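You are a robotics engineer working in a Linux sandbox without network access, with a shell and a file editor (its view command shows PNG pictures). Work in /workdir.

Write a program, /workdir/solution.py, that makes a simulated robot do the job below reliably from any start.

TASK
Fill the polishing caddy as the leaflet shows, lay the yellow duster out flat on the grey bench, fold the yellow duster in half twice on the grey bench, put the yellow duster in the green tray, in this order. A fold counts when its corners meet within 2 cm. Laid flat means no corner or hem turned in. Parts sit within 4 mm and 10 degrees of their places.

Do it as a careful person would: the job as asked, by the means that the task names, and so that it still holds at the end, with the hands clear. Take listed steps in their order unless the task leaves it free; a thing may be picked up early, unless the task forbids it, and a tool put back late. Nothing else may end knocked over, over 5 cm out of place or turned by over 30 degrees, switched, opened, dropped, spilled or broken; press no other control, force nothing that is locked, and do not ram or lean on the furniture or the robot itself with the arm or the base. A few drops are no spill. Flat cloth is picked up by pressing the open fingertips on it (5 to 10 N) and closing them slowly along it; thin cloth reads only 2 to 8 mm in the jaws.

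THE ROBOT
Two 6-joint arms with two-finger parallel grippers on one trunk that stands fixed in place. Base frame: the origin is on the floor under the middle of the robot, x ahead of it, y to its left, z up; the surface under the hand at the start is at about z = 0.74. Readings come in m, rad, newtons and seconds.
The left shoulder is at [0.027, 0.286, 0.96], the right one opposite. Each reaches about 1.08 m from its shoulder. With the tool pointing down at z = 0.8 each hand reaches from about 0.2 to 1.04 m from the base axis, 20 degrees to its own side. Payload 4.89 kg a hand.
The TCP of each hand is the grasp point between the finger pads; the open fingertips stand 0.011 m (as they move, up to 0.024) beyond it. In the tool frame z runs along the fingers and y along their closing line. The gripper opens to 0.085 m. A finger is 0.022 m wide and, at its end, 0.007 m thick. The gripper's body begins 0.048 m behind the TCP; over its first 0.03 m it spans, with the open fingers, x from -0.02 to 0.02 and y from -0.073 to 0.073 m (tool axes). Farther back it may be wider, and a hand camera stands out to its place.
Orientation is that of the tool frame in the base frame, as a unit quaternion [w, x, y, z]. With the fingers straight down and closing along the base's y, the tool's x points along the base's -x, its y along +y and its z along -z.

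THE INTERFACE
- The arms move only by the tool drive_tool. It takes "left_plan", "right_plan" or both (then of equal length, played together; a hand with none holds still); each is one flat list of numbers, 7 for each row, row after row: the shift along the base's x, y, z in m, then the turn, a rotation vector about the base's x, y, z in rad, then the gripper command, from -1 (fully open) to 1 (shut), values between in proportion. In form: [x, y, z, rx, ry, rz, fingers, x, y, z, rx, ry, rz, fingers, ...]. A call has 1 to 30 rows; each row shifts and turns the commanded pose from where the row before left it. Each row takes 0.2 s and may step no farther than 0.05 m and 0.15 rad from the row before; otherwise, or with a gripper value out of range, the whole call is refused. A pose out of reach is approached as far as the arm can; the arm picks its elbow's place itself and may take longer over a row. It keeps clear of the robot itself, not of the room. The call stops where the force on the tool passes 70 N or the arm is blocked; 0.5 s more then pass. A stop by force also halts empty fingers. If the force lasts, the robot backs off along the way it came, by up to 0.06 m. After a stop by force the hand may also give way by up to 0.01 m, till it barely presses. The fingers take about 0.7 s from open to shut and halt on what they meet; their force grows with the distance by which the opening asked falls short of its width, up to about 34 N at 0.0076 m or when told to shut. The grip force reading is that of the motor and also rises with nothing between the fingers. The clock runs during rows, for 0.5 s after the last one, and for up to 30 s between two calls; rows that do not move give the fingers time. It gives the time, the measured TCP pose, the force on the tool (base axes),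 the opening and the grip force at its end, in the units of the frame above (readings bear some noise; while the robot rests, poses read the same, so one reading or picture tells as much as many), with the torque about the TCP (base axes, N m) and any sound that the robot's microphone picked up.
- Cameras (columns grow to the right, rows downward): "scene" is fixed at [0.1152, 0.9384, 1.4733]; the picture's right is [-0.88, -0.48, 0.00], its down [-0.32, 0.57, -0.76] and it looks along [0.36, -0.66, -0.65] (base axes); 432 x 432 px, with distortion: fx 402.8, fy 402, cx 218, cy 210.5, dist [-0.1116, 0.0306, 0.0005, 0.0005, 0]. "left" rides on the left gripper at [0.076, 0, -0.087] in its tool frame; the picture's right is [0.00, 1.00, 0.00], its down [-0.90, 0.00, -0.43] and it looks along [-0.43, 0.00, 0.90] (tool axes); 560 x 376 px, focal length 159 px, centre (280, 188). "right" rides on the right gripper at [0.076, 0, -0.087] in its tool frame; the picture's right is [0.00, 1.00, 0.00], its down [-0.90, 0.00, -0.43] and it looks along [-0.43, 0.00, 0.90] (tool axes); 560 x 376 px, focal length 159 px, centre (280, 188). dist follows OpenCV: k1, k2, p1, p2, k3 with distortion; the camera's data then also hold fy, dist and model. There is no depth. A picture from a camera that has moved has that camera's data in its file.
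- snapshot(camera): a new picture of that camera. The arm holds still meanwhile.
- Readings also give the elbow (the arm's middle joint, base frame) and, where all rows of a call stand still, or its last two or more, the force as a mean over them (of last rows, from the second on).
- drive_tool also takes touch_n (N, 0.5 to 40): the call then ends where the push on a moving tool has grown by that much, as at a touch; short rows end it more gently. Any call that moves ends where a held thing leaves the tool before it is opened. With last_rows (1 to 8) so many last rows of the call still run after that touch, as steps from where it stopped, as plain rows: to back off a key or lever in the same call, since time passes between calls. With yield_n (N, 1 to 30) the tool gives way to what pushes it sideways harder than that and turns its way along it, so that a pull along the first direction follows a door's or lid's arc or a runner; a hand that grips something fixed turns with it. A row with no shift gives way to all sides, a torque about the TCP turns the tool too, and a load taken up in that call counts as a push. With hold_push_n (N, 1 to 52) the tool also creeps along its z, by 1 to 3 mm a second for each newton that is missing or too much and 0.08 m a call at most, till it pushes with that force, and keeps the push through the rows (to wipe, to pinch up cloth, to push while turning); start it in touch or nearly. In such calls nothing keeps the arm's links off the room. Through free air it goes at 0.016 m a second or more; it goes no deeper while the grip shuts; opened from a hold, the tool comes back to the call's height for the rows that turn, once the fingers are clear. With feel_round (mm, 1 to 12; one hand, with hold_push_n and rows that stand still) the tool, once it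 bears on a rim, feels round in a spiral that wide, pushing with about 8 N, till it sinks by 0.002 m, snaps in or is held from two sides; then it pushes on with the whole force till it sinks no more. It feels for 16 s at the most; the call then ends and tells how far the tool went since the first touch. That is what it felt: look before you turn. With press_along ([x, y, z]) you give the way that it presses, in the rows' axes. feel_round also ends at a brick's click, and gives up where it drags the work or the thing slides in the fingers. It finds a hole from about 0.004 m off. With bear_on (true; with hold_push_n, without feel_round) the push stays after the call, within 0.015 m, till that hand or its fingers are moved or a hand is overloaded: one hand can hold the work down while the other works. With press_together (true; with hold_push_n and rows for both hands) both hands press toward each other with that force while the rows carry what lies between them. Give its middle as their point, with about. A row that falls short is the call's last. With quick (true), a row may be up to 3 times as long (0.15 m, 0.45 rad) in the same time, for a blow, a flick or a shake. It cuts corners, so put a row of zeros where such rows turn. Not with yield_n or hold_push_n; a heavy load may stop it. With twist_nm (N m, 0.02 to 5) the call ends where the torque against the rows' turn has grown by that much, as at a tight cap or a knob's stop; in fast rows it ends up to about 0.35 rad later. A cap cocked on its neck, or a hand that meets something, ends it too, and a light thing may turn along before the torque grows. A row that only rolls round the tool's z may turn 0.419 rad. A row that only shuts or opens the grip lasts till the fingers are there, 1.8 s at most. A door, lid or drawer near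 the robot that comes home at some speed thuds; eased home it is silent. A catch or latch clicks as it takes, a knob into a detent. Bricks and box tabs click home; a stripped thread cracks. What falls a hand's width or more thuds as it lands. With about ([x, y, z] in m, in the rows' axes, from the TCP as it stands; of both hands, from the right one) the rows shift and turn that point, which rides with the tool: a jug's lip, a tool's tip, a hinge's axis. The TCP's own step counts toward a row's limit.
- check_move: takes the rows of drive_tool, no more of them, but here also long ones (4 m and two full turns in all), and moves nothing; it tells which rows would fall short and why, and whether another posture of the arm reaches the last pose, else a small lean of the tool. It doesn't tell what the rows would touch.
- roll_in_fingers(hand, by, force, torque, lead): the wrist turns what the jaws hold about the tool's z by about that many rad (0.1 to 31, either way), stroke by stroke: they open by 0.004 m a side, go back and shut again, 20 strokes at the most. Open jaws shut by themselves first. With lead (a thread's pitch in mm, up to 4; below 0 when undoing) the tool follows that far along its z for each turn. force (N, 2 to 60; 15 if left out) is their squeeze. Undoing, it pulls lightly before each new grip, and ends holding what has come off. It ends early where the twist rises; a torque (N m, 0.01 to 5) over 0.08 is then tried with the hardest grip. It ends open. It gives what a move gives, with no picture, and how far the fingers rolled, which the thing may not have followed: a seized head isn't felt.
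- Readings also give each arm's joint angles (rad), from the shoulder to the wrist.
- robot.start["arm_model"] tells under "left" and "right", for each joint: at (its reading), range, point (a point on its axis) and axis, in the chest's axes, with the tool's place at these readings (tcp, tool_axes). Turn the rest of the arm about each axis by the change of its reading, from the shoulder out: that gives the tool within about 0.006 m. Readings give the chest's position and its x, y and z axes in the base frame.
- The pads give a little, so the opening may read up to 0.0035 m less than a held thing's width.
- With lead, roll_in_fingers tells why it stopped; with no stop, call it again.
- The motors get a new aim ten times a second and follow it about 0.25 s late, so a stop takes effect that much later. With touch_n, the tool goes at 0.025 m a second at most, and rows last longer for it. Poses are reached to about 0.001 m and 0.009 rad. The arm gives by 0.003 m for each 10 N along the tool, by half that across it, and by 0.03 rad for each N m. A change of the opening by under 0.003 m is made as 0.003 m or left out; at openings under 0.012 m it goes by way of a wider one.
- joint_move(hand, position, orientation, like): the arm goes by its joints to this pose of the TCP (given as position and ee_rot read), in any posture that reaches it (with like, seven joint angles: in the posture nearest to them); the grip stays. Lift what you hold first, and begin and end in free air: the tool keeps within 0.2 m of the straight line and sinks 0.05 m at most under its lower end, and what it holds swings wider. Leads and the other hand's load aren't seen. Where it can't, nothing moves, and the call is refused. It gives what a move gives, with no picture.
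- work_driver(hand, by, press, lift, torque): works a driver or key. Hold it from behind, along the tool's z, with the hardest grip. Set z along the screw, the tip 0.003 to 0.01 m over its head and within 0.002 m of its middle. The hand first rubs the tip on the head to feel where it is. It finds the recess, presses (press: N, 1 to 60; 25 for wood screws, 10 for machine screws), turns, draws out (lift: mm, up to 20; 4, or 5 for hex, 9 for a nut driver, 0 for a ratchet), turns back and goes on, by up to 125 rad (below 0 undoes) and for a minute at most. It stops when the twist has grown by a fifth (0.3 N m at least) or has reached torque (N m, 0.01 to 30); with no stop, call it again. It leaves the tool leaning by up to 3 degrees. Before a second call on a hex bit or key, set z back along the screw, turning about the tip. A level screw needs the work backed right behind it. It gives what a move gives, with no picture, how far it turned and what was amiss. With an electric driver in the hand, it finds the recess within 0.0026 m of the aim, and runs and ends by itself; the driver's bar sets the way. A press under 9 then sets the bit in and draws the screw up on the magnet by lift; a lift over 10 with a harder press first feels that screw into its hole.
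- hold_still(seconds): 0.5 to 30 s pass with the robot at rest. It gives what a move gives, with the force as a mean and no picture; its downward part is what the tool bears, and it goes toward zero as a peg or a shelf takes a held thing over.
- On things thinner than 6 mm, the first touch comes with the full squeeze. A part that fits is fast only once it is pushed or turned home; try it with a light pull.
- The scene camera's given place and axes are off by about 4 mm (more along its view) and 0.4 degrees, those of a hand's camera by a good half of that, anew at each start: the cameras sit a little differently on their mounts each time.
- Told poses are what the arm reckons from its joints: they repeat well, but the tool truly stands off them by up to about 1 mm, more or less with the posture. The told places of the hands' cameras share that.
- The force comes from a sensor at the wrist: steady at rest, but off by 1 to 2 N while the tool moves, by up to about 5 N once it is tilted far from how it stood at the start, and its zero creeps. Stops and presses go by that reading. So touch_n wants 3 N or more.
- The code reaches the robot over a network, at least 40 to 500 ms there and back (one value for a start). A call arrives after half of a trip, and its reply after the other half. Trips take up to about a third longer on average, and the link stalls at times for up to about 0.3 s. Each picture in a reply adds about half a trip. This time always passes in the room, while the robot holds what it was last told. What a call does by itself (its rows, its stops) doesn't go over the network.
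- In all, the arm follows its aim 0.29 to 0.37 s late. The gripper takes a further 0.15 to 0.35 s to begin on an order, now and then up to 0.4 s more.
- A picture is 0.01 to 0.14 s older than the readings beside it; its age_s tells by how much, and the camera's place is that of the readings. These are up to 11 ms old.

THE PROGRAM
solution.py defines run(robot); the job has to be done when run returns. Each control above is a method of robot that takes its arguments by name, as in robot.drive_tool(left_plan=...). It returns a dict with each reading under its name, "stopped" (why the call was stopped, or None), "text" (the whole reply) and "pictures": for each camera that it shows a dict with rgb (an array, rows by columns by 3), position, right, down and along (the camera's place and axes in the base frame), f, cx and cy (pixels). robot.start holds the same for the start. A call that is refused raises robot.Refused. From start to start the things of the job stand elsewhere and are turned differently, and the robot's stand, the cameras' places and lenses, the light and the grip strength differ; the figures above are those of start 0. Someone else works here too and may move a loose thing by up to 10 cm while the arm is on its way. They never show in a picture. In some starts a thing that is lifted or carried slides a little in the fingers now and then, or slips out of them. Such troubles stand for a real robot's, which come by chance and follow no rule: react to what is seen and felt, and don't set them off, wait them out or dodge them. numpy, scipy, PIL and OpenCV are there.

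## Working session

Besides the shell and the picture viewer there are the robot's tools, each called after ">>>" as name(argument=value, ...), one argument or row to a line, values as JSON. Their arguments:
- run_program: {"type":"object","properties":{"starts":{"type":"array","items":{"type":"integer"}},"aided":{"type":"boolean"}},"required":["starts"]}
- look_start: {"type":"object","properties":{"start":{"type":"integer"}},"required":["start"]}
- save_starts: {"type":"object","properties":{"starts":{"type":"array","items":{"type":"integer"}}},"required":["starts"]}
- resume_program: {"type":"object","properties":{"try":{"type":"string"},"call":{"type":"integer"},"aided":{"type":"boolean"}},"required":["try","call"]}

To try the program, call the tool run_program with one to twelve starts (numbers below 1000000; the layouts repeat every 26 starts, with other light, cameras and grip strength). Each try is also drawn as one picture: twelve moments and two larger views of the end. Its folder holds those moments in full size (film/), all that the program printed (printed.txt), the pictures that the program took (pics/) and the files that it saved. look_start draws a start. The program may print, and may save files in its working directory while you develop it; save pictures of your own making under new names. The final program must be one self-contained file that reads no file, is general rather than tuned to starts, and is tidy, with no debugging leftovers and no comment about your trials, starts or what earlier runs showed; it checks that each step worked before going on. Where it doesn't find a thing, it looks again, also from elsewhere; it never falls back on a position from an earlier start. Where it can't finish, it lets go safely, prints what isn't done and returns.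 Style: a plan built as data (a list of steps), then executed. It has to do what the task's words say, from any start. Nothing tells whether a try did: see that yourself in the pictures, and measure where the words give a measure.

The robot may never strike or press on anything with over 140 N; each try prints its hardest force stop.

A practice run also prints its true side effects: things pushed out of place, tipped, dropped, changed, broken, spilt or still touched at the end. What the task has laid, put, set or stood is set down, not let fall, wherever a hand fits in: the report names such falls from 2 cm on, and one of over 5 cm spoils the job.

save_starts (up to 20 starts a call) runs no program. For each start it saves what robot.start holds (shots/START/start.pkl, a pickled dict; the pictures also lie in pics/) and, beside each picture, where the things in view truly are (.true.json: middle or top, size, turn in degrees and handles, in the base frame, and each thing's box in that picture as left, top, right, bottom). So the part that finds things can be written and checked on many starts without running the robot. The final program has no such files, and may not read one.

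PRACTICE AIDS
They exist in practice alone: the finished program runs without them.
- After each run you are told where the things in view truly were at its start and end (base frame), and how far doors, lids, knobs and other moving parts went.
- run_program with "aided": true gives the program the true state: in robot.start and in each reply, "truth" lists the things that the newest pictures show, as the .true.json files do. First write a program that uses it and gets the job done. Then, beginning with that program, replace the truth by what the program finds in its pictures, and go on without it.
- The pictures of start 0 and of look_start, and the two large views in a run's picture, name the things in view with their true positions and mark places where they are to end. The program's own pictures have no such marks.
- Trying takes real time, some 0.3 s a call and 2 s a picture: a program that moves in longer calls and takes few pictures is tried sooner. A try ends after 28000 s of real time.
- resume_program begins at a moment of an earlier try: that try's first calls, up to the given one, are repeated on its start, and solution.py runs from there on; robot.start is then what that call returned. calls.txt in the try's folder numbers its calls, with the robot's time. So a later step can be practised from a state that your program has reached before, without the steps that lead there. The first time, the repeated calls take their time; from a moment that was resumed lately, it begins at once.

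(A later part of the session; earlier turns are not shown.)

```bash
cd /workdir && cat src/p2_caddy.py; cat dev/run_caddy.py dev/devlog.py dev/lg.sh
```

```text
HOVER_Z = 0.9
PARKED = {"left": (0.5, 0.5, 1.05), "right": (0.45, -0.42, 1.05)}


class CaddyWork:
    """Finds the parts, stands up those that have toppled, and puts each into its pocket."""

    def __init__(self, arms):
        self.arms, self.layout = arms, Layout()
        self.seated, self.doubted = set(), set()
        self.overview = None

    def find_caddy(self):
        """Finds the board and the caddy, and learns from the pockets how the right camera sits."""
        arms, layout = self.arms, self.layout
        arms.move("left", (PARKED["left"], DOWN, FULL_GAP))
        for spot in ((0.58, -0.13), (0.58, 0.1), (0.58, -0.35), (0.68, -0.13)):
            view = arms.look_down_on("right", np.array(spot), 1.1, gap=FULL_GAP)
            if not (layout.find_board(view) and layout.find_caddy(view)):
                continue
            views = [arms.look_down_on("right", layout.caddy.centre, z, yaw)
                     for yaw, z in ((-1.57, 0.98), (-1.57, HOVER_Z), (0, HOVER_Z), (1.57, HOVER_Z), (1.57, 0.98))]
            mount, caddy, sights = find_mount(views, layout.caddy)
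            if sights >= 14:
                arms.mount["right"], layout.caddy = mount, caddy
                return
        raise Trouble("the caddy was not found")

    def survey(self, wide=False):
        """Looks over the board from three sides and finds every part."""
        layout = self.layout
        self.arms.rise("right", HOVER_Z)
        side, back, far = (0.22, -0.06, 0.3) if wide else (0.13, -0.12, 0.2)
        views = [self.arms.look_down_on("right", layout.board.centre + offset, z, gap=FULL_GAP)
                 for offset, z in (((-0.04, 0), 1.07), ((back, side), 1.0), ((back, -side), 1.0))]
        self.overview = views[0]
        layout.find_board(views[0])
        layout.find_caddy(views[0])
        layout.poses = {part: self.home(part) for part in self.seated}
        for part in PLAINEST_FIRST:
            if part not in self.seated:
                pose = layout.search(part, views, layout.board.centre + [(-0.23, -0.4), (far, 0.36)])
                if pose.fit > 0.1:
                    layout.poses[part] = pose

    def examine(self, pose):
        """The pose of a part from close by: from above, and from both ends if it lies."""
        way = 0.5 * math.pi if pose.standing() else bearing(pose.axis)
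        spots = [pose.centre[:2] + heading(way) * step for step in (-0.14, 0, 0.14)]
        views = [self.arms.look_down_on("right", spot, HOVER_Z, wrap(way + math.pi / 2, math.pi), FULL_GAP)
                 for spot in spots if np.linalg.norm(spot - SHOULDERS["right"]) < 0.83]
        seen = self.layout.search(pose.part, views, pose.centre[:2] + [(-0.03,), (0.03,)], 1.0) if views else pose
        if seen.fit < 0.05:
            raise Trouble("it is no longer where it was seen")
        return seen

    def home(self, part):
        return Pose(part, at(self.layout.caddy.place(part.pocket), POCKET_Z + part.height / 2))

    def obstacles(self, part):
        caddy = self.layout.caddy
        top = caddy.place(Grid(-caddy.size / 2, caddy.size / 2, 0.008).xy.reshape(-1, 2))
        others = [pose.points() for other, pose in self.layout.poses.items() if other is not part]
        return np.vstack([np.c_[top, np.full(len(top), CADDY_Z)], *others])

    def fill(self, part):
        """Works on a part until it is seen in its pocket."""
        wide = False
        for _ in range(12):
            self.survey(wide)
            wide = part not in self.layout.poses and not wide
            if part not in self.layout.poses:
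                continue
            try:
                if self.advance(self.layout.poses[part]):
                    self.seated.add(part)
                    return
            except Trouble as trouble:
                print(f"{part.name}: {trouble}; trying again")
                self.doubted.add(part)
                self.let_go(part)
        raise Trouble(f"the {part.name} is not in its pocket")

    def advance(self, pose):
        """Takes the next step that a part needs; True once it is seated."""
        part, layout = pose.part, self.layout
        if np.linalg.norm(pose.centre[:2] - self.home(part).centre[:2]) < 0.012 and self.is_seated(part):
            return True
        if part in self.doubted or pose.axis[2] < 0.96:
            pose = self.examine(pose)
        astride = 0.004 < layout.board.outside(pose.along(part.height)) < part.radius + 0.008
        if astride or pose.axis[2] < 0.96:
            self.shift(pose)
            return False
        gap = 2 * part.radius + 0.016
        yaw, room = self.roomiest_yaw(pose, gap)
        near = [p for other, p in layout.poses.items() if other not in (part, BRUSH, *self.seated)]
        if room < 0.002 and near:
            self.shift(min(near, key=lambda p: np.linalg.norm(p.along(p.part.height) - pose.centre - 0.06 * UP)))
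            return False
        pocket = self.sight_pocket(part, HOVER_Z)
        self.insert(self.take(pose, yaw, gap), pocket)
        return self.is_seated(part)

    def roomiest_yaw(self, pose, gap):
        """The turn of the hand that leaves most room round a standing part, and that room."""
        place = pose.centre + UP * (pose.part.grip - pose.part.height / 2 + tip_reach(2 * pose.part.radius))
        points = self.obstacles(pose.part)
        points = np.vstack([points[points[:, 2] > place[2] - 0.02], UP * 9])
        yaws = np.arange(-1.8, 2.4, 0.13)
        room = np.array([clearance(place, tool(yaw), hand_boxes(gap), points) for yaw in yaws])
        best = np.argmax(room.clip(None, 0.016) - 0.001 * np.abs(yaws - 1.57))
        return yaws[best], room[best]

    def carrying_height(self, pose, place, axes, goal, turned):
        """The lowest height of the TCP at which the hand can carry a part straight across."""
        load = (pose.points() - place) @ axes
        boxes = np.concatenate([hand_boxes(2 * pose.part.radius), [[load.min(0), load.max(0)]]])
        points = self.obstacles(pose.part)
        shares = np.linspace(0, 1, 25)
        steps = list(zip(place + np.outer(shares, goal - place), between(axes, turned, shares).as_matrix() @ axes))
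        for z in np.arange(max(place[2], goal[2]) + 0.025, 0.96, 0.012):
            if all(clearance(at(p, z), a, boxes, points) > 0.012 and lowest(at(p, z), a, boxes) > BOARD_Z + 0.018
                   for p, a in steps):
                return z
        return 0.96

    def grip(self, hand, part, place, gap):
        """Lowers the open hand round a part and shuts it."""
        arms = self.arms
        arms.move(hand, (at(place, arms.place(hand)[2]), None, gap), (place + 0.035 * UP,))
        if not arms.go(hand, (place,), touch_n=5):
            raise Trouble("the fingers met something")
        arms.go(hand, (None, None, 0.0), (None,))
        if abs(arms.gap(hand) - 2 * part.radius) > 0.005:
            arms.go(hand, (None, None, gap), (None,))
            raise Trouble("the fingers did not close on it")

    def take(self, pose, yaw, gap):
        """Grips a standing part by its top; gives its exact pose."""
        part = pose.part
        view = self.arms.look_down_on("right", pose.centre, HOVER_Z, yaw, gap)
        ground = float(self.layout.ground(pose.centre))
        if ground == CADDY_Z and pose.along(0)[2] < (CADDY_Z + POCKET_Z) / 2:
            ground = POCKET_Z
        centre, share = find_circle(view, pose.centre, part.rims + (0, ground), 0.007)
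        if share < 0.45:
            raise Trouble("its outline is not clear")
        self.grip("right", part, at(centre, ground + part.grip + tip_reach(2 * part.radius)), gap)
        return Pose(part, at(centre, ground + part.height / 2))

    def sight_pocket(self, part, z):
        for reach in (0.006, 0.012, 0.012):
            view = self.arms.look_down_on("right", self.layout.caddy.place(part.pocket), z, math.pi / 2)
            centre, share = find_pocket(view, self.layout.caddy, part, reach)
            if share > 0.7:
                return centre
            self.layout.find_caddy(self.arms.look_down_on("right", self.layout.board.centre, 1.07))
        raise Trouble("its pocket is not to be seen")

    def insert(self, pose, pocket):
        """Carries the part just gripped to its pocket, and lets go only when it has sunk in."""
        arms, part = self.arms, pose.part
        place, axes = arms.place("right"), arms.axes("right")
        foot = (pose.along(0) - place) @ axes * (1, 0, 1)
        gap = 2 * part.radius + 0.01
        turned = tool(self.roomiest_yaw(self.home(part), gap)[0])
        z = self.carrying_height(pose, place, axes, at(pocket, POCKET_Z + foot[2]), turned)

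        def over(height):
            return (at(pocket, height) - arms.axes("right") @ foot,)

        def sunk():
            return CADDY_Z - (arms.place("right") + arms.axes("right") @ foot)[2] > 0.01

        arms.move("right", (at(place, z),))
        for _ in range(2):
            arms.move("right", (at(pocket, z), turned), (at(pocket, min(z, CADDY_Z + 0.018 + foot[2])),))
            for height in (CADDY_Z + 0.005, POCKET_Z - 0.006):
                arms.go("right", over(height), touch_n=4)
            if not sunk() and arms.gap("right") > 0.01:
                arms.go("right", (None,), (None,), (None,), hold_push_n=8, feel_round=4)
            if sunk() or arms.gap("right") < 0.01:
                arms.go("right", (None, None, gap), (None,))
                arms.rise("right", HOVER_Z)
                return
            z = 0.875 + foot[2]
            arms.rise("right", z)
            pocket = self.sight_pocket(part, z)
        raise Trouble("it did not sink into its pocket")

    def is_seated(self, part):
        home = self.home(part)
        view = self.arms.look_down_on("right", home.centre, HOVER_Z, yaw_of(self.arms.axes("right")))
        centre, share = find_circle(view, home.centre, part.rims + (0, POCKET_Z), 0.008)
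        signs = np.vstack([view.match(paint) for paint in part.paints])
        shown, area = part.support(view, signs, at(centre, home.centre[2])[None], UP, part.fine)
        return share > 0.45 and shown[0] > 0.4 * area[0] and np.linalg.norm(centre - home.centre[:2]) < 0.006

    def free_spots(self, part, near, radius):
        """Level, empty spots on the board and beside it, the nearest first."""
        layout, view = self.layout, self.overview
        grid = Grid(layout.board.centre - (0.2, 0.36), layout.board.centre + (0.14, 0.28), 0.005)
        plain = view.sample(np.maximum(view.match("bench"), view.match("board")), grid.points(BOARD_Z))
        room = ndimage.distance_transform_edt(np.pad(cv2.blur(plain, (3, 3)) > 0.3, 1))[1:-1, 1:-1] * grid.cell
        spots = grid.xy[::4, ::4][room[::4, ::4] > radius + 0.018]
        apart = np.linalg.norm(spots[:, None] - self.obstacles(part)[::3, :2], axis=-1).min(1) > radius + 0.035
        edge = layout.board.outside(spots)
        spots = spots[apart & ((edge < -radius - 0.005) | (edge > radius + 0.025))]
        cost = (np.linalg.norm(spots - near[:2], axis=1) + 0.1 * (layout.board.outside(spots) > 0)
                + 2 * (layout.board.centre[0] - 0.1 - spots[:, 0]).clip(0))
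        return spots[np.argsort(cost)]

    def holds(self, pose):
        """Ways to hold a part for moving it: (hand, its axes, the turns it may then make), the best first."""
        if pose.standing():
            yield "right", tool(self.roomiest_yaw(pose, 2 * pose.part.radius + 0.026)[0]), [np.eye(3)]
            return
        way = bearing(pose.axis)
        hands = HANDS if pose.axis[1] > 0.3 and pose.centre[1] > -0.05 else ("right",)
        for hand, (yaw, pitch) in itertools.product(hands, ((way, -0.85), (way, -0.65), (wrap(way + math.pi), 0.65))):
            if abs(yaw) < 2.6:
                aims = sorted((0, 0.8, -0.8, 1.57, -1.57, 2.4, -2.4), key=lambda aim: abs(aim - yaw))
                yield hand, tool(yaw, pitch), [turn(UP, aim - yaw) @ upright_to(pose.axis).T for aim in aims]
        yield "right", tool(wrap(way, math.pi)), [turn(UP, wrap(-math.pi / 2 - way))]

    def shift(self, pose):
        """Sets a part down on a free spot: upright if the hand has room for that, else better placed for it."""
        part, arms, ground = pose.part, self.arms, self.layout.ground
        gap = min(2 * part.radius + 0.026, FULL_GAP)
        shut, opened = hand_boxes(2 * part.radius), hand_boxes(gap)
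        points = self.obstacles(part)
        held = pose.along(part.height * 0.55)
        for hand, axes, turns in self.holds(pose):
            place = held - axes[:, 2] * (tip_reach(2 * part.radius) - 0.008)
            raised = max(0, ground(held) + 0.002 - lowest(place, axes, shut))
            place = place + raised * UP
            approach = [(at(place, 0.95), axes), (place,)]
            if raised > 0.008 or clearance(place, axes, opened, points) < 0.002 or not arms.reaches({hand: approach}):
                continue
            radius = part.radius if (turns[0] @ pose.axis)[2] > 0.8 else max(part.radius, part.height / 2)
            for spot, spin in itertools.product(self.free_spots(part, held, radius)[:30], turns):
                turned, below = spin @ axes, ((pose.points() - pose.centre) @ spin[2]).min()
                goal = at(spot, ground(spot) - below) + spin @ (place - pose.centre)
                if (abs(yaw_of(turned)) < 2.6 and clearance(goal, turned, opened, points) > 0.012
                        and lowest(goal, turned, opened) > ground(spot) + 0.002):
                    z = self.carrying_height(pose, place, axes, goal, turned)
                    across = [(at(place, z),), (at(goal, z), turned), (goal + 0.02 * UP,)]
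                    if arms.reaches({hand: approach + across + [(goal,)]}):
                        if hand == "left":
                            arms.move("right", (PARKED["right"], DOWN))
                        arms.move(hand, (*approach[0], gap))
                        self.grip(hand, part, place, gap)
                        arms.move(hand, *across)
                        self.set_down(hand, goal[2], gap)
                        return
        raise Trouble("there is no room to move it")

    def set_down(self, hand, z, gap):
        arms = self.arms
        arms.go(hand, (at(arms.place(hand), z - 0.015),), touch_n=3)
        arms.go(hand, (None, None, gap), (None,))
        self.withdraw(hand)

    def withdraw(self, hand):
        self.arms.rise(hand, 0.95)
        self.arms.go(hand, (PARKED[hand] if hand == "left" else None, tool(yaw_of(self.arms.axes(hand))), FULL_GAP))

    def let_go(self, part):
        """Puts down whatever a hand still holds, and raises both hands."""
        arms = self.arms
        for hand in HANDS:
            if arms.asked[hand] == 0 and arms.gap(hand) > 0.01:
                arms.rise(hand, 0.95)
                spots = self.free_spots(part, arms.place(hand), 0.03)
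                spot = spots[0] if len(spots) else self.layout.board.centre - (0, 0.22)
                arms.go(hand, (at(spot, 0.95),), (at(spot, 0.86),))
                self.set_down(hand, 0.77, min(2 * part.radius + 0.02, FULL_GAP))
            self.withdraw(hand)
TN={TIN:'green wax tin',WOOL:'steel wool roll',CREAM:'cream touch-up pot',RED:'red touch-up pot',BRUSH:'round dusting brush',OIL:'orange oil bottle',POLISH:'blue polish bottle'}
def traced(robot,obj,names):
    for n in names:
        def w(f,n=n):
            def g(*a,**k):
                robot.note('>',n,*[x.name if isinstance(x,Part) else (x.part.name,x.centre.round(3).tolist(),x.axis.round(2).tolist(),round(float(x.fit),2)) for x in a if isinstance(x,(Part,Pose))])
                try: r=f(*a,**k)
                except Trouble as t: robot.note('!!',n,t); raise
                if r is not None: robot.note('<',n,(r.centre.round(3).tolist(),round(float(r.fit),2)) if isinstance(r,Pose) else r)
                return r
            return g
        setattr(obj,n,w(getattr(obj,n)))
def run(robot):
    global find_circle
    robot=Spy(robot); robot.cloth=False; a=Arms(robot); c=CaddyWork(a)
    traced(robot,c,['advance','shift','examine','carrying_height','take','insert','is_seated','let_go'])
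    c.find_caddy(); robot.note('mount',a.mount['right'])
    fc=find_circle
    def fc2(*x,**k):
        r=fc(*x,**k); robot.note('circle',r[0],round(r[1],2),'off',r[0]-x[1][:2]); return r
    find_circle=fc2
    for p in (WOOL,TIN,CREAM,RED,BRUSH,OIL,POLISH): c.fill(p)

# ---------------------------------------------------------------- dev only
import json as _json, time as _time, pickle as _pickle
class Spy:
    """Logs calls, and keeps pictures with their truth."""
    def __init__(s, robot):
        s.r = robot; s.start = robot.start; s.Refused = robot.Refused; s.n = 0; s.t0 = _time.time(); s.last = s.rd = robot.start; s.k = 0
        s.log = open('log.txt', 'w')
    def __getattr__(s, name):
        f = getattr(s.r, name)
        def call(**kw):
            r = f(**kw); s.n += 1
            if name == 'check_move': return r
            s.last = r
            if 'time' in r: s.rd = r
            o = {k: (len(v) // 7 if k.endswith('_plan') else v) for k, v in kw.items()}
            hs = [h for h in ('left', 'right') if h + '_plan' in kw or kw.get('hand') == h]
            line = f"#{s.n} t={r.get('time','')} real={_time.time()-s.t0:.0f} {name} {o} " + ' '.join(f"{h}:p={r[h+'_position']} F={r[h+'_wrist_force']} gap={r[h+'_finger_gap']} gf={r[h+'_grasp_force']}" for h in hs)
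            if r.get('stopped'): line += ' STOP ' + r['stopped'][:110]
            extra = [l for l in r['text'].split('\n') if not l.startswith(('left', 'right', 'chest', 'time', 'taken', 'stopped in'))]
            if extra: line += ' TEXT ' + ' | '.join(extra)[:300]
            if name == 'snapshot':
                s.k += 1
                _pickle.dump({**s.rd, **r}, open(f'snap{s.k:03d}_{kw["camera"]}.pkl', 'wb'))
                line += f' snap{s.k:03d}'
                d = s.thing('yellow duster')
                if d and s.cloth: line += f" open={d['lies_open']} top={d['top_z']} own={d['own_corners']}"
            s.log.write(line + '\n'); s.log.flush()
            return r
        return call
    cloth = True
    def thing(s, name):
        for t in s.last.get('truth') or []:
            if t['name'] == name: return t
    def note(s, *a):
        s.log.write('   ' + ' '.join(str(np.round(x, 4).tolist()) if isinstance(x, (np.ndarray, float)) else str(x) for x in a) + '\n'); s.log.flush()
#!/bin/bash
sed -e "s/drive_tool //; s/'//g; s/_plan: /:/g; s/ real=[0-9]*//; s/STOP stopped in row/STOP/; s/the force on the tool changed.*/touch/; s/snapshot {camera: /look {/; s/, /,/g; s/; the commanded pose.*one//" $1/log.txt | sed -n "${2:-1},${3:-9999}p" | cut -c1-${4:-210}
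```

```bash
cd /workdir && cat src/p0_core.py src/p1_sight.py src/p2_caddy.py dev/devlog.py dev/run_caddy.py > solution.py && python -c "import solution" && cat dev/cl1.py dev/exp7.py dev/exp10.py dev/exp12.py dev/exp13.py dev/summ.py
```

```text
SIDE=0.318
def own(robot): return np.array(robot.thing('yellow duster')['own_corners'])
def resumed(robot):
    a=Arms.__new__(Arms); a.robot=robot; a.state=robot.hold_still(seconds=0.5); a.asked={h:(0.0 if a.gap(h)<0.012 else a.gap(h)) for h in HANDS}; return a
def pinch2(a, spots, gap=0.034, push=7):
    """spots: hand -> (xy, R)"""
    todo=dict(spots)
    for k in range(3):
        a.follow({h:[(at(q,0.81),R,gap),(at(q,0.770),)] for h,(q,R) in todo.items()})
        a.follow({h:[(at(q,0.745),)] for h,(q,R) in todo.items()},touch_n=4)
        a.follow({h:[(None,),(None,),(None,None,gap*0.5),(None,None,0.),(None,)] for h in todo},hold_push_n=push)
        a.follow({h:[(a.place(h)+[0,0,0.012],),(None,),(None,)] for h in todo})
        todo={h:(q+0.004*(-R[:2,0])*np.sign(-R[0,0]*a.into[0]-R[1,0]*a.into[1]),R) for h,(q,R) in todo.items() if a.gap(h)<0.001}
        if not todo: return True
        a.robot.note('repinch',list(todo))
    raise RuntimeError('pinch')
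def corner_spots(a,cl,cr,fwd,inset=0.025):
    h=unit((cl-cr)[:2]); n=np.array([h[1],-h[0]]); n*=np.sign(n@fwd); a.into=n
    out={}
    for k,c,d in (('left',cl,unit(n-h)),('right',cr,unit(n+h))):
        out[k]=(c[:2]+d*inset,tool(wrap(math.atan2(d[1],d[0]),math.pi)))
    return out
def top(a,robot,front,yc):
    a.follow({'left':[(at([front+0.22,yc],1.0),DOWN,0.085)],'right':[(at([front+0.1,yc-0.36],1.0),DOWN,0.085)]})
    a.look('left'); return own(robot)
def up(a,dz=0.08): a.follow({h:[(a.place(h)+[0,0,dz],)] for h in HANDS})
def pair(o,near=True):
    two=o[np.argsort(o[:,0]*(1 if near else -1))[:2]]; return two[np.argsort(-two[:,1])]
def must(ok):
    if not ok: raise RuntimeError('stopped')
def hem_spots(a,cl,cr,fwd,gap=0.045,side=0.014,edge=0.004):
    h=unit((cl-cr)[:2]); n=np.array([h[1],-h[0]]); n*=np.sign(n@fwd); a.into=n
    y=math.atan2(h[1],h[0])
    return {'left':(cl[:2]-h*side+n*(gap/2+edge),tool(y+math.pi)),'right':(cr[:2]+h*side+n*(gap/2+edge),tool(y))}
def pinchN(a, spots, gap=0.045, push=7):
    todo=dict(spots)
    for k in range(3):
        must(a.follow({h:[(at(q,0.82),R,gap),(at(q,0.752+tip_reach(gap)),)] for h,(q,R) in todo.items()}))
        a.follow({h:[(at(q,0.745),)] for h,(q,R) in todo.items()},touch_n=4)
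        a.follow({h:[(None,),(None,),(None,None,gap*0.5),(None,None,0.),(None,)] for h in todo},hold_push_n=push)
        a.follow({h:[(a.place(h)+[0,0,0.012],),(None,),(None,)] for h in todo})
        todo={h:(q+0.004*a.into,R) for h,(q,R) in todo.items() if a.gap(h)<0.0014}
        if not todo: return True
        a.robot.note('repinch',list(todo))
    raise RuntimeError('pinch')
def holding(a,hands=HANDS): must(all(a.gap(h)>0.0008 for h in hands))
def spread(a,hands,gap,push=4):
    a.follow({h:[(at(a.place(h),0.755),)] for h in hands},touch_n=3)
    a.follow({h:[(None,),(None,None,gap*0.33),(None,None,gap*0.66),(None,None,gap),(None,)] for h in hands},hold_push_n=push)
def tilt_out(d,ang):
    """tool whose camera faces d (2-vector), body leaning toward d"""
    return tool(math.atan2(-d[1],-d[0]),ang)
def iron_open(a,hands,out,gap=0.045,extra=0.0):
    a.follow({h:[(at(a.place(h),0.755),)] for h in hands},touch_n=3)
    a.follow({h:[(None,),(None,),(None,)] for h in hands},hold_push_n=5)
    p={h:a.place(h) for h in hands}
    a.follow({h:[(p[h]+at(out*(gap/2+extra)*k/3,0),None,gap*k/3) for k in (1,2,3)]+[(None,)] for h in hands},hold_push_n=5)
def press_drag(a,q,goal,R,gap=0.03,push=4):
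    must(a.follow({h:[(at(q[h],0.82),R[h],gap),(at(q[h],0.772),)] for h in q}))
    a.follow({h:[(at(q[h],0.755),)] for h in q},touch_n=3)
    a.follow({h:[(None,),(None,),(at(goal[h],a.place(h)[2]),)] for h in q},step=0.015,hold_push_n=push)
    a.follow({h:[(a.place(h)+[0,0,0.06],)] for h in q})
def box(v,front,yc):
    g=Grid((front-0.03,yc-0.25),(front+0.42,yc+0.5),0.001)
    c=v.colour; y=(np.minimum(c[...,0],c[...,1]*1.25)-c[...,2])/np.maximum(c[...,0],0.15)
    y=(y*((v.hue>35)&(v.hue<65)&(v.val>0.25))).astype(np.float32)
    m=(v.sample(y,g.points(0.744))>0.35).astype(np.uint8)
    cs,_=cv2.findContours(m,cv2.RETR_EXTERNAL,cv2.CHAIN_APPROX_NONE)
    return g.place(cv2.boxPoints(cv2.minAreaRect(max(cs,key=cv2.contourArea)))[:,::-1])
def topv(a,robot,front,yc):
    a.follow({'left':[(at([front+0.18,yc],1.0),DOWN,0.085)],'right':[(at([front+0.1,yc-0.36],1.0),DOWN,0.085)]})
    b=box(a.look('left'),front,yc); robot.note('box',b); return b
def run(robot):
    robot=Spy(robot); a=resumed(robot)
    front=0.45; yc=0.205
    a.look('left'); o=own(robot)
    pinchN(a,hem_spots(a,*pair(o),np.array([1.,0])))
    a.look('left')
    span=0.275; Y={'left':yc+span/2,'right':yc-span/2}; xs=front+0.30
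    R={'left':tool(-math.pi/2),'right':tool(math.pi/2)}
    must(a.follow({k:[(at([0.6,Y[k]],0.9),R[k]),(at([0.66,Y[k]],1.07),),(at([xs,Y[k]],1.07),)] for k in HANDS},step=0.04))
    a.follow({'left':[(at([xs,yc+span/2+0.03],1.07),)],'right':[(at([xs,yc-span/2-0.03],1.07),)]},touch_n=2)
    holding(a); a.look('scene')
    yl,yr=a.place('left')[1]-0.003,a.place('right')[1]+0.003
    must(a.follow({h:[(at([xs-0.01,y],1.035),),(at([xs-0.25,y],0.80),),(at([front-0.04,y],0.765),)] for h,y in (('left',yl),('right',yr))},step=0.03))
    holding(a); a.look('left')
    a.follow({h:[(None,None,0.045),(None,)] for h in HANDS})
    up(a,0.08); a.look('left')
    o=top(a,robot,front,yc)
    cl,cr=pair(o,False)
    q={'left':cl[:2]+[-0.016,-0.035],'right':cr[:2]+[-0.016,0.035]}
    must(a.follow({h:[(at(q[h],0.82),DOWN,0.03),(at(q[h],0.770),)] for h in HANDS}))
    a.follow({h:[(at(q[h],0.755),)] for h in HANDS},touch_n=3)
    goal={'left':np.array([front+0.328-0.016,yc+0.159-0.035]),'right':np.array([front+0.328-0.016,yc-0.159+0.035])}
    a.follow({h:[(None,),(None,),(at(goal[h],a.place(h)[2]),)] for h in HANDS},step=0.015,hold_push_n=4)
    up(a,0.06)
    o=top(a,robot,front,yc)
    pinchN(a,hem_spots(a,*pair(o),np.array([1.,0])))
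    xs=front+0.06
    must(a.follow({k:[(at([0.55,Y[k]],0.9),R[k]),(at([0.58,Y[k]],1.06),),(at([xs,Y[k]],1.06),)] for k in HANDS},step=0.04))
    a.follow({'left':[(at([xs,yc+span/2+0.03],1.06),)],'right':[(at([xs,yc-span/2-0.03],1.06),)]},touch_n=2)
    holding(a); a.look('scene')
    yl,yr=a.place('left')[1]-0.003,a.place('right')[1]+0.003; Y={'left':yl,'right':yr}
    must(a.follow({h:[(at([xs+0.01,Y[h]],1.025),),(at([xs+0.17,Y[h]],0.88),),(at([xs+0.19,Y[h]],0.87),)] for h in HANDS},step=0.03))
    a.look('left'); o=own(robot); low=o[np.argsort(o[:,2])[:2]]; low=dict(zip(HANDS,low[np.argsort(-low[:,1])]))
    xe={h:low[h][0]+0.0265 for h in HANDS}
    must(a.follow({h:[(at([xe[h]+0.09,Y[h]],0.862),),(at([xe[h]+0.03,Y[h]],0.82),),(at([xe[h],Y[h]],0.773),)] for h in HANDS},step=0.03))
    a.look('left')
    spread(a,HANDS,0.045)
    up(a,0.05); a.look('left'); a.look('right')
    o=top(a,robot,front,yc)
def run(robot):
    robot=Spy(robot); a=resumed(robot)
    front=0.45; yc=0.205
    b=topv(a,robot,front,yc); b=b[np.argsort(-b[:,1])]
    l,r=b[:2].mean(0),b[2:].mean(0); h=unit(l-r); a.into=np.zeros(2)
    R=tool(math.atan2(h[1],h[0])-math.pi)
    pinchN(a,{'left':(l-h*0.014,R),'right':(r+h*0.014,R)})
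    s=np.linalg.norm(a.place('left')-a.place('right')); Y={'left':yc+s/2-0.002,'right':yc-s/2+0.002}; R=tool(-math.pi/2)
    must(a.follow({k:[(at([a.place(k)[0],Y[k]],0.86),R),(at([front+0.22,Y[k]],0.925),),(at([front+0.29,Y[k]],0.925),),(None,)] for k in HANDS},step=0.03))
    holding(a); a.look('left')
    must(a.follow({k:[(at([front+0.20,Y[k]],0.875),),(at([front+0.10,Y[k]],0.785),),(at([front+0.045,Y[k]],0.772),)] for k in HANDS},step=0.03))
    a.look('left')
    a.follow({h:[(None,None,0.03),(None,)] for h in HANDS}); up(a,0.06)
    b=topv(a,robot,front,yc); b=b[np.argsort(-b[:,0])]
    f,n=b[:2].mean(0),b[2:].mean(0); h=unit(f-n); y=math.atan2(h[1],h[0])
    sp={'left':(f-h*0.018,tool(y,-0.2)),'right':(n+h*0.018,tool(y,0.2))}
    a.follow({k:[(at(q+(h if k=='left' else -h)*0.05,0.9),R,0.05)] for k,(q,R) in sp.items()})
    pinchN(a,sp,0.05)
    s=np.linalg.norm(a.place('left')-a.place('right')); xm=front+0.12; X={'left':xm+s/2-0.001,'right':xm-s/2+0.001}; R={'left':tool(0,-0.2),'right':tool(0,0.2)}
    must(a.follow({k:[(at([X[k],a.place(k)[1]],0.86),R[k]),(at([X[k],yc+0.05],0.925),),(at([X[k],yc+0.12],0.925),),(None,)] for k in HANDS},step=0.03))
    holding(a); a.look('scene')
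    must(a.follow({k:[(at([X[k],yc+0.03],0.875),),(at([X[k],yc-0.07],0.787),),(at([X[k],yc-0.11],0.776),)] for k in HANDS},step=0.03))
    a.look('right')
    a.follow({h:[(None,None,0.035),(None,)] for h in HANDS}); up(a,0.06)
    a.follow({'right':[(at([front+0.0,yc-0.3],0.98),)]})
    b=topv(a,robot,front,yc)
def fold2(a,robot,front,yc):
    b=box(a.look('left'),front,yc); b=b[np.argsort(-b[:,0])]
    f,n=b[:2].mean(0),b[2:].mean(0); h=unit(f-n); y=math.atan2(h[1],h[0])
    sp={'left':(f-h*0.016,tool(y,-0.1)),'right':(n+h*0.016,tool(y,0.3))}
    a.follow({k:[(at(q+(h if k=='left' else -h)*0.05,0.9),R,0.075)] for k,(q,R) in sp.items()})
    a.into=np.zeros(2); pinchN(a,sp,0.075)
    s=np.linalg.norm(a.place('left')-a.place('right')); xm=front+0.12; X={'left':xm+s/2-0.001,'right':xm-s/2+0.001}; R={'left':tool(0,-0.1),'right':tool(0,0.3)}
    must(a.follow({k:[(at([X[k],a.place(k)[1]],0.85),R[k]),(at([X[k],yc-0.05],0.91),),(at([X[k],yc-0.14],0.91),),(None,)] for k in HANDS},step=0.03))
    holding(a); a.look('scene')
    must(a.follow({k:[(at([X[k],yc-0.05],0.86),),(at([X[k],yc+0.04],0.787),),(at([X[k],yc+0.08],0.778),)] for k in HANDS},step=0.03))
    a.look('right')
    a.follow({h:[(None,None,0.04),(None,),(a.place(h)+[0,0.03,0.015],),(a.place(h)+[0,0.04,0.07],)] for h in HANDS})
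    a.follow({'right':[(at([front+0.0,yc-0.3],0.98),)]})
    return topv(a,robot,front,yc)
def tray_frame(robot):
    t=robot.thing('green tray'); return np.array(t['centre'][:2]), wrap(math.radians(t['yaw']),math.pi/2)
def carry1(a,robot,b,front,yc):
    c,ty=tray_frame(robot); h='left'
    b=b[np.argsort(-b[:,1])]; m=b[:2].mean(0); d=unit(m-b[2:].mean(0)); y=math.atan2(d[1],d[0])-math.pi/2
    gap=0.075
    pinchN(a,{h:(m-d*(gap/2+0.008),tool(y))},gap)
    D=heading(ty+math.pi/2); p=a.place(h)
    must(a.go(h,(p+at(d*0.0,0.05),),(p+at(d*0.02,0.11),),(at(c-D*0.13,0.89),tool(ty)),(None,),step=0.03))
    a.look('scene')
    must(a.go(h,(at(c-D*0.10,0.86),),(at(c-D*0.02,0.80),),(at(c+D*0.02,0.782),),step=0.02))
    a.look('scene')
    a.go(h,(at(c+D*0.02,0.755),),touch_n=3)
    a.go(h,(None,),(None,),(at(c+D*0.03,a.place(h)[2]),),(at(c+D*0.04,a.place(h)[2]),None,0.025),(at(c+D*0.05,a.place(h)[2]),None,0.05),(None,None,0.07),(None,),hold_push_n=5)
    a.go(h,(a.place(h)+[0,0,0.06],),(at(c+[0.03,0],0.95),DOWN,0.085))
    a.look(h)
def run(robot):
    robot=Spy(robot); a=resumed(robot)
    front=0.45; yc=0.205
    b=fold2(a,robot,front,yc)
    a.look('left')
    carry1(a,robot,b,front,yc)
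import os
def pinchV(a,spots,gap,push,rows):
    must(a.follow({h:[(at(q,0.82),R,gap),(at(q,0.752+tip_reach(gap)),)] for h,(q,R) in spots.items()}))
    a.follow({h:[(at(q,0.745),)] for h,(q,R) in spots.items()},touch_n=4)
    a.follow({h:[(None,),(None,),(None,)] for h in spots},hold_push_n=push)
    tq=[a.state[h+'_torque'] for h in spots]
    a.follow({h:[(None,)]+[(None,None,gap*(1-(k+1)/rows)) for k in range(rows)]+[(None,)] for h in spots},hold_push_n=push)
    return tq
def run(robot):
    robot=Spy(robot); a=resumed(robot); k=int(os.path.basename(os.getcwd())[:3])%4
    b=box(a.look('left'),0.45,0.205); b=b[np.argsort(-b[:,0])]; o0=own(robot)
    f,n=b[:2].mean(0),b[2:].mean(0); h=unit(f-n); y=math.atan2(h[1],h[0])
    gap,push,rows,together=[(0.075,7,2,True),(0.075,7,2,False),(0.075,12,10,True),(0.062,10,8,False)][k]
    sp={'left':(f-h*0.02,tool(y,0)),'right':(n+h*0.016,tool(y,0.3))}
    a.follow({k:[(at(q+(h if k=='left' else -h)*0.05,0.9),R,gap)] for k,(q,R) in sp.items()})
    def rep(tag):
        a.look('left'); d=own(robot)-o0
        print(tag,'dy',(d[:,1]*1000).round().tolist(),'dx',(d[:,0]*1000).round().tolist(),[a.gap(k) for k in HANDS])
    print(gap,push,rows,together)
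    if together: print(pinchV(a,sp,gap,push,rows)); rep('both')
    else:
        print(pinchV(a,{'left':sp['left']},gap,push,rows)); rep('far')
        print(pinchV(a,{'right':sp['right']},gap,push,rows)); rep('near')
    a.follow({k:[(a.place(k)+[0,0,0.135],),(None,),(None,)] for k in HANDS},step=0.03); a.look('scene')
    print('hang',((a.place('left')[2]-0.024-own(robot)[:,2])*1000).round().tolist(),(own(robot)[:,0]*1000).round().tolist(),[a.gap(k) for k in HANDS])
import json,pickle,glob
import numpy as np
def truth(s):
    th={}
    for c in ('scene','left','right'):
        for t in json.load(open(f'shots/{s}/pics/000_{c}.true.json'))['things']: th[t['name']]=t
    return th
if __name__=='__main__':
  for s in range(32):
    th=truth(s)
    b=th['caddy board']['centre'];tr=th['duster tray'];lf=th.get('caddy leaflet')
    odd=[(n.split()[0],round(t['centre'][0]-b[0],3),round(t['centre'][1]-b[1],3),t['centre'][2],t['yaw'],t['tilt']) for n,t in th.items() if t.get('tilt',0)>0]
    print(s,'board',b[:2],th['caddy board']['yaw'],'tray',tr['top'][:2],tr['yaw'],'gap %.2f'%(tr['top'][1]-b[1]-.165-.115),'leaf',lf and (lf['centre'][:2],lf['yaw']),'dust',th['yellow duster']['centre'][:2],odd, len(th))
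```

>>> run_program(
  starts=[5,3,2,4,8,12],
  aided=true,
)

```text
start 5: the program ran to its end; ended at 375 s after 230 calls; force stops 0; side effects: none; picture: runs/027_start5/film.png
truly, at the start (base frame, m): green wax tin middle [0.477, -0.035, 0.767], turned -90.0 degrees; steel wool roll middle [0.444, -0.116, 0.773], turned -113.0 degrees; red touch-up pot middle [0.538, -0.088, 0.769], turned 163.0 degrees; cream touch-up pot middle [0.406, -0.255, 0.756], turned 90.0 degrees; blue polish bottle middle [0.552, 0.008, 0.797], turned -25.0 degrees; orange oil bottle middle [0.535, -0.146, 0.795], turned 163.0 degrees; round dusting brush middle [0.56, -0.21, 0.801], turned -90.0 degrees; yellow duster middle [0.655, 0.232, 0.762], its own corners [[0.731, 0.273, 0.748], [0.727, 0.164, 0.741], [0.647, 0.268, 0.791], [0.64, 0.346, 0.743]], 19% lying open; grey bench top [0.795, 0.2, 0.74], turned -90.0 degrees; duster tray top [0.622, 0.469, 0.744], turned -66.0 degrees; green tray middle [0.622, 0.469, 0.751], turned -66.0 degrees; caddy leaflet middle [0.955, 0.099, 0.873], turned -74.0 degrees; polishing caddy middle [0.69, -0.13, 0.761], turned -90.0 degrees; caddy board middle [0.605, -0.13, 0.751], turned -90.0 degrees
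truly, at the end (base frame, m): green wax tin middle [0.666, -0.049, 0.773], turned -82.0 degrees; steel wool roll middle [0.665, -0.118, 0.779], turned -115.0 degrees; red touch-up pot middle [0.666, -0.171, 0.775], turned 174.0 degrees; cream touch-up pot middle [0.666, -0.219, 0.775], turned -33.0 degrees; blue polish bottle middle [0.728, -0.075, 0.803], turned -24.0 degrees; orange oil bottle middle [0.728, -0.141, 0.801], turned -174.0 degrees; round dusting brush middle [0.728, -0.198, 0.807], turned -89.0 degrees; yellow duster middle [0.655, 0.232, 0.762], its own corners [[0.731, 0.273, 0.748], [0.727, 0.164, 0.741], [0.647, 0.268, 0.791], [0.64, 0.346, 0.743]], 19% lying open; grey bench top [0.795, 0.2, 0.74], turned -90.0 degrees; duster tray top [0.622, 0.469, 0.744], turned -66.0 degrees; polishing caddy middle [0.69, -0.13, 0.761], turned -90.0 degrees; caddy board middle [0.605, -0.13, 0.751], turned -90.0 degrees; caddy leaflet middle [0.955, 0.099, 0.873], turned -74.0 degrees; green tray middle [0.622, 0.469, 0.751], turned -66.0 degrees
red pot: the fingers did not close on it; trying again

start 3: the program ran to its end; ended at 341 s after 215 calls; force stops 0; side effects: none; picture: runs/027_start3/film.png
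truly, at the start (base frame, m): green wax tin middle [0.444, -0.25, 0.767], turned -169.0 degrees; steel wool roll middle [0.576, 0.061, 0.761], turned 3.0 degrees; red touch-up pot middle [0.461, -0.063, 0.769], turned -92.0 degrees; cream touch-up pot middle [0.549, -0.262, 0.769], turned -126.0 degrees; blue polish bottle middle [0.543, -0.068, 0.797], turned -35.0 degrees; orange oil bottle middle [0.524, -0.164, 0.795], turned -107.0 degrees; round dusting brush middle [0.56, -0.21, 0.801], turned -90.0 degrees; yellow duster middle [0.573, 0.225, 0.762], its own corners [[0.638, 0.225, 0.741], [0.653, 0.144, 0.741], [0.524, 0.271, 0.761], [0.57, 0.318, 0.741]], 21% lying open; grey bench top [0.795, 0.2, 0.74], turned -90.0 degrees; duster tray top [0.611, 0.525, 0.744], turned -77.0 degrees; caddy board middle [0.605, -0.13, 0.751], turned -90.0 degrees; polishing caddy middle [0.69, -0.13, 0.761], turned -90.0 degrees; caddy leaflet middle [0.945, 0.168, 0.873], turned -94.0 degrees
truly, at the end (base frame, m): green wax tin middle [0.665, -0.051, 0.773], turned -169.0 degrees; steel wool roll middle [0.664, -0.117, 0.779], turned 153.0 degrees; red touch-up pot middle [0.665, -0.172, 0.775], turned -130.0 degrees; cream touch-up pot middle [0.666, -0.219, 0.775], turned -126.0 degrees; blue polish bottle middle [0.727, -0.075, 0.803], turned -36.0 degrees; orange oil bottle middle [0.727, -0.142, 0.801], turned -84.0 degrees; round dusting brush middle [0.728, -0.198, 0.807], turned -90.0 degrees; yellow duster middle [0.573, 0.225, 0.762], its own corners [[0.638, 0.225, 0.741], [0.653, 0.144, 0.741], [0.524, 0.271, 0.761], [0.57, 0.318, 0.741]], 21% lying open; grey bench top [0.795, 0.2, 0.74], turned -90.0 degrees; duster tray top [0.611, 0.525, 0.744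], turned -77.0 degrees; polishing caddy middle [0.69, -0.13, 0.761], turned -90.0 degrees; caddy board middle [0.605, -0.13, 0.751], turned -90.0 degrees; caddy leaflet middle [0.945, 0.168, 0.873], turned -94.0 degrees; green tray middle [0.611, 0.525, 0.751], turned -77.0 degrees
steel wool: the fingers did not close on it; trying again

start 2: the program ran to its end; ended at 307 s after 201 calls; force stops 0; side effects: none; picture: runs/027_start2/film.png
truly, at the start (base frame, m): green wax tin middle [0.556, 0.123, 0.764], turned 70.0 degrees; steel wool roll middle [0.441, 0.028, 0.773], turned 34.0 degrees; red touch-up pot middle [0.591, 0.05, 0.769], turned -8.0 degrees; cream touch-up pot middle [0.455, -0.215, 0.756], turned 175.0 degrees; blue polish bottle middle [0.55, -0.034, 0.797], turned 145.0 degrees; orange oil bottle middle [0.487, 0.096, 0.795], turned -93.0 degrees; round dusting brush middle [0.56, -0.11, 0.801], turned -90.0 degrees; yellow duster middle [0.631, 0.275, 0.762], its own corners [[0.69, 0.296, 0.741], [0.714, 0.21, 0.746], [0.639, 0.305, 0.793], [0.623, 0.344, 0.741]], 20% lying open; grey bench top [0.795, 0.3, 0.74], turned -90.0 degrees; duster tray top [0.584, 0.593, 0.744], turned -104.0 degrees; caddy board middle [0.605, -0.03, 0.751], turned -90.0 degrees; polishing caddy middle [0.69, -0.03, 0.761], turned -90.0 degrees
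truly, at the end (base frame, m): green wax tin middle [0.666, 0.05, 0.773], turned 97.0 degrees; steel wool roll middle [0.666, -0.017, 0.779], turned 34.0 degrees; red touch-up pot middle [0.665, -0.073, 0.775], turned 44.0 degrees; cream touch-up pot middle [0.666, -0.119, 0.775], turned -105.0 degrees; blue polish bottle middle [0.728, 0.025, 0.803], turned 145.0 degrees; orange oil bottle middle [0.727, -0.042, 0.801], turned -71.0 degrees; round dusting brush middle [0.728, -0.098, 0.807], turned -91.0 degrees; yellow duster middle [0.631, 0.275, 0.762], its own corners [[0.69, 0.296, 0.741], [0.714, 0.21, 0.746], [0.639, 0.305, 0.793], [0.623, 0.344, 0.741]], 20% lying open; grey bench top [0.795, 0.3, 0.74], turned -90.0 degrees; duster tray top [0.584, 0.593, 0.744], turned -104.0 degrees; polishing caddy middle [0.69, -0.03, 0.761], turned -90.0 degrees; caddy board middle [0.605, -0.03, 0.751], turned -90.0 degrees; caddy leaflet middle [0.978, 0.196, 0.873], turned -79.0 degrees; green tray middle [0.584, 0.593, 0.751], turned -104.0 degrees

start 4: the program ran to its end; ended at 284 s after 351 calls; force stops 0; side effects: none; picture: runs/027_start4/film.png
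truly, at the start (base frame, m): green wax tin middle [0.611, -0.143, 0.767], turned 6.0 degrees; steel wool roll middle [0.503, -0.134, 0.773], turned -166.0 degrees; red touch-up pot middle [0.598, -0.258, 0.769], turned 28.0 degrees; cream touch-up pot middle [0.617, -0.049, 0.769], turned -131.0 degrees; blue polish bottle middle [0.592, 0.084, 0.759], turned 177.0 degrees; orange oil bottle middle [0.542, -0.219, 0.795], turned -95.0 degrees; round dusting brush middle [0.61, -0.21, 0.801], turned -90.0 degrees; yellow duster middle [0.686, 0.21, 0.764], its own corners [[0.732, 0.26, 0.741], [0.779, 0.182, 0.741], [0.656, 0.239, 0.795], [0.644, 0.314, 0.741]], 20% lying open; grey bench top [0.845, 0.2, 0.74], turned -90.0 degrees; duster tray top [0.658, 0.437, 0.744], turned -92.0 degrees; polishing caddy middle [0.74, -0.13, 0.761], turned -90.0 degrees; green tray middle [0.658, 0.437, 0.751], turned -92.0 degrees; caddy board middle [0.655, -0.13, 0.751], turned -90.0 degrees; caddy leaflet middle [1.022, 0.157, 0.873], turned -89.0 degrees
truly, at the end (base frame, m): green wax tin middle [0.715, -0.049, 0.773], turned 6.0 degrees; steel wool roll middle [0.716, -0.117, 0.779], turned -167.0 degrees; red touch-up pot middle [0.715, -0.173, 0.775], turned 27.0 degrees; cream touch-up pot middle [0.716, -0.22, 0.775], turned -131.0 degrees; blue polish bottle middle [0.777, -0.074, 0.803], turned 80.0 degrees; orange oil bottle middle [0.777, -0.142, 0.801], turned -73.0 degrees; round dusting brush middle [0.777, -0.197, 0.807], turned -90.0 degrees; yellow duster middle [0.686, 0.21, 0.764], its own corners [[0.732, 0.26, 0.741], [0.779, 0.182, 0.741], [0.656, 0.239, 0.795], [0.644, 0.314, 0.741]], 20% lying open; grey bench top [0.845, 0.2, 0.74],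 turned -90.0 degrees; duster tray top [0.658, 0.437, 0.744], turned -92.0 degrees; polishing caddy middle [0.74, -0.13, 0.761], turned -90.0 degrees; caddy board middle [0.655, -0.13, 0.751], turned -90.0 degrees; caddy leaflet middle [1.022, 0.157, 0.873], turned -89.0 degrees; green tray middle [0.658, 0.437, 0.751], turned -92.0 degrees

start 8: the program ran to its end; ended at 334 s after 183 calls; force stops 0; side effects: none; picture: runs/027_start8/film.png
truly, at the start (base frame, m): green wax tin middle [0.561, 0.056, 0.767], turned 87.0 degrees; steel wool roll middle [0.551, -0.071, 0.773], turned -58.0 degrees; red touch-up pot middle [0.527, -0.132, 0.769], turned -90.0 degrees; cream touch-up pot middle [0.527, -0.194, 0.769], turned -90.0 degrees; blue polish bottle middle [0.539, -0.288, 0.759], turned 178.0 degrees; orange oil bottle middle [0.642, 0.029, 0.795], turned 127.0 degrees; round dusting brush middle [0.61, -0.16, 0.801], turned -90.0 degrees; yellow duster middle [0.686, 0.301, 0.762], its own corners [[0.732, 0.334, 0.741], [0.777, 0.275, 0.742], [0.67, 0.33, 0.798], [0.616, 0.374, 0.746]], 19% lying open; grey bench top [0.845, 0.25, 0.74], turned -90.0 degrees; duster tray top [0.633, 0.598, 0.744], turned -95.0 degrees; caddy leaflet middle [0.932, 0.305, 0.873], turned -106.0 degrees; caddy board middle [0.655, -0.08, 0.751], turned -90.0 degrees; polishing caddy middle [0.74, -0.08, 0.761], turned -90.0 degrees
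truly, at the end (base frame, m): green wax tin middle [0.716, 0.001, 0.773], turned 80.0 degrees; steel wool roll middle [0.716, -0.068, 0.779], turned -59.0 degrees; red touch-up pot middle [0.716, -0.122, 0.775], turned -105.0 degrees; cream touch-up pot middle [0.716, -0.169, 0.775], turned -82.0 degrees; blue polish bottle middle [0.778, -0.025, 0.803], turned -133.0 degrees; orange oil bottle middle [0.778, -0.091, 0.801], turned 150.0 degrees; round dusting brush middle [0.778, -0.148, 0.807], turned -90.0 degrees; yellow duster middle [0.686, 0.301, 0.762], its own corners [[0.732, 0.334, 0.741], [0.777, 0.275, 0.742], [0.67, 0.33, 0.798], [0.616, 0.374, 0.746]], 19% lying open; grey bench top [0.845, 0.25, 0.74], turned -90.0 degrees; duster tray top [0.633, 0.598, 0.744], turned -95.0 degrees; polishing caddy middle [0.74, -0.08, 0.761], turned -90.0 degrees; caddy board middle [0.655, -0.08, 0.751], turned -90.0 degrees; caddy leaflet middle [0.932, 0.305, 0.873], turned -106.0 degrees; green tray middle [0.633, 0.598, 0.751], turned -95.0 degrees

start 12: the program ran to its end; ended at 505 s after 769 calls; force stops 0; side effects: none; picture: runs/027_start12/film.png
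truly, at the start (base frame, m): green wax tin middle [0.479, -0.219, 0.764], turned -45.0 degrees; steel wool roll middle [0.493, -0.14, 0.773], turned 93.0 degrees; red touch-up pot middle [0.628, -0.083, 0.769], turned -101.0 degrees; cream touch-up pot middle [0.605, -0.21, 0.769], turned -45.0 degrees; blue polish bottle middle [0.581, 0.126, 0.759], turned 1.0 degrees; orange oil bottle middle [0.505, 0.02, 0.795], turned -39.0 degrees; round dusting brush middle [0.61, -0.16, 0.801], turned -90.0 degrees; yellow duster middle [0.584, 0.294, 0.76], its own corners [[0.642, 0.326, 0.741], [0.679, 0.244, 0.741], [0.577, 0.319, 0.798], [0.56, 0.386, 0.741]], 20% lying open; grey bench top [0.845, 0.25, 0.74], turned -90.0 degrees; duster tray top [0.611, 0.548, 0.744], turned -89.0 degrees; caddy board middle [0.655, -0.08, 0.751], turned -90.0 degrees; polishing caddy middle [0.74, -0.08, 0.761], turned -90.0 degrees; caddy leaflet middle [1.012, 0.265, 0.873], turned -90.0 degrees; green tray middle [0.611, 0.548, 0.751], turned -89.0 degrees
truly, at the end (base frame, m): green wax tin middle [0.714, 0.0, 0.773], turned -45.0 degrees; steel wool roll middle [0.715, -0.068, 0.779], turned 93.0 degrees; red touch-up pot middle [0.716, -0.122, 0.775], turned -100.0 degrees; cream touch-up pot middle [0.714, -0.169, 0.775], turned -45.0 degrees; blue polish bottle middle [0.777, -0.025, 0.803], turned 9.0 degrees; orange oil bottle middle [0.778, -0.092, 0.801], turned -17.0 degrees; round dusting brush middle [0.777, -0.148, 0.807], turned -90.0 degrees; yellow duster middle [0.584, 0.294, 0.76], its own corners [[0.642, 0.326, 0.741], [0.679, 0.244, 0.741], [0.577, 0.319, 0.798], [0.56, 0.386, 0.741]], 20% lying open; grey bench top [0.845, 0.25, 0.74], turned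 -90.0 degrees; duster tray top [0.611, 0.548, 0.744], turned -89.0 degrees; polishing caddy middle [0.74, -0.08, 0.761], turned -90.0 degrees; caddy board middle [0.655, -0.08, 0.751], turned -90.0 degrees; caddy leaflet middle [1.012, 0.265, 0.873], turned -90.0 degrees; green tray middle [0.611, 0.548, 0.751], turned -89.0 degrees
```

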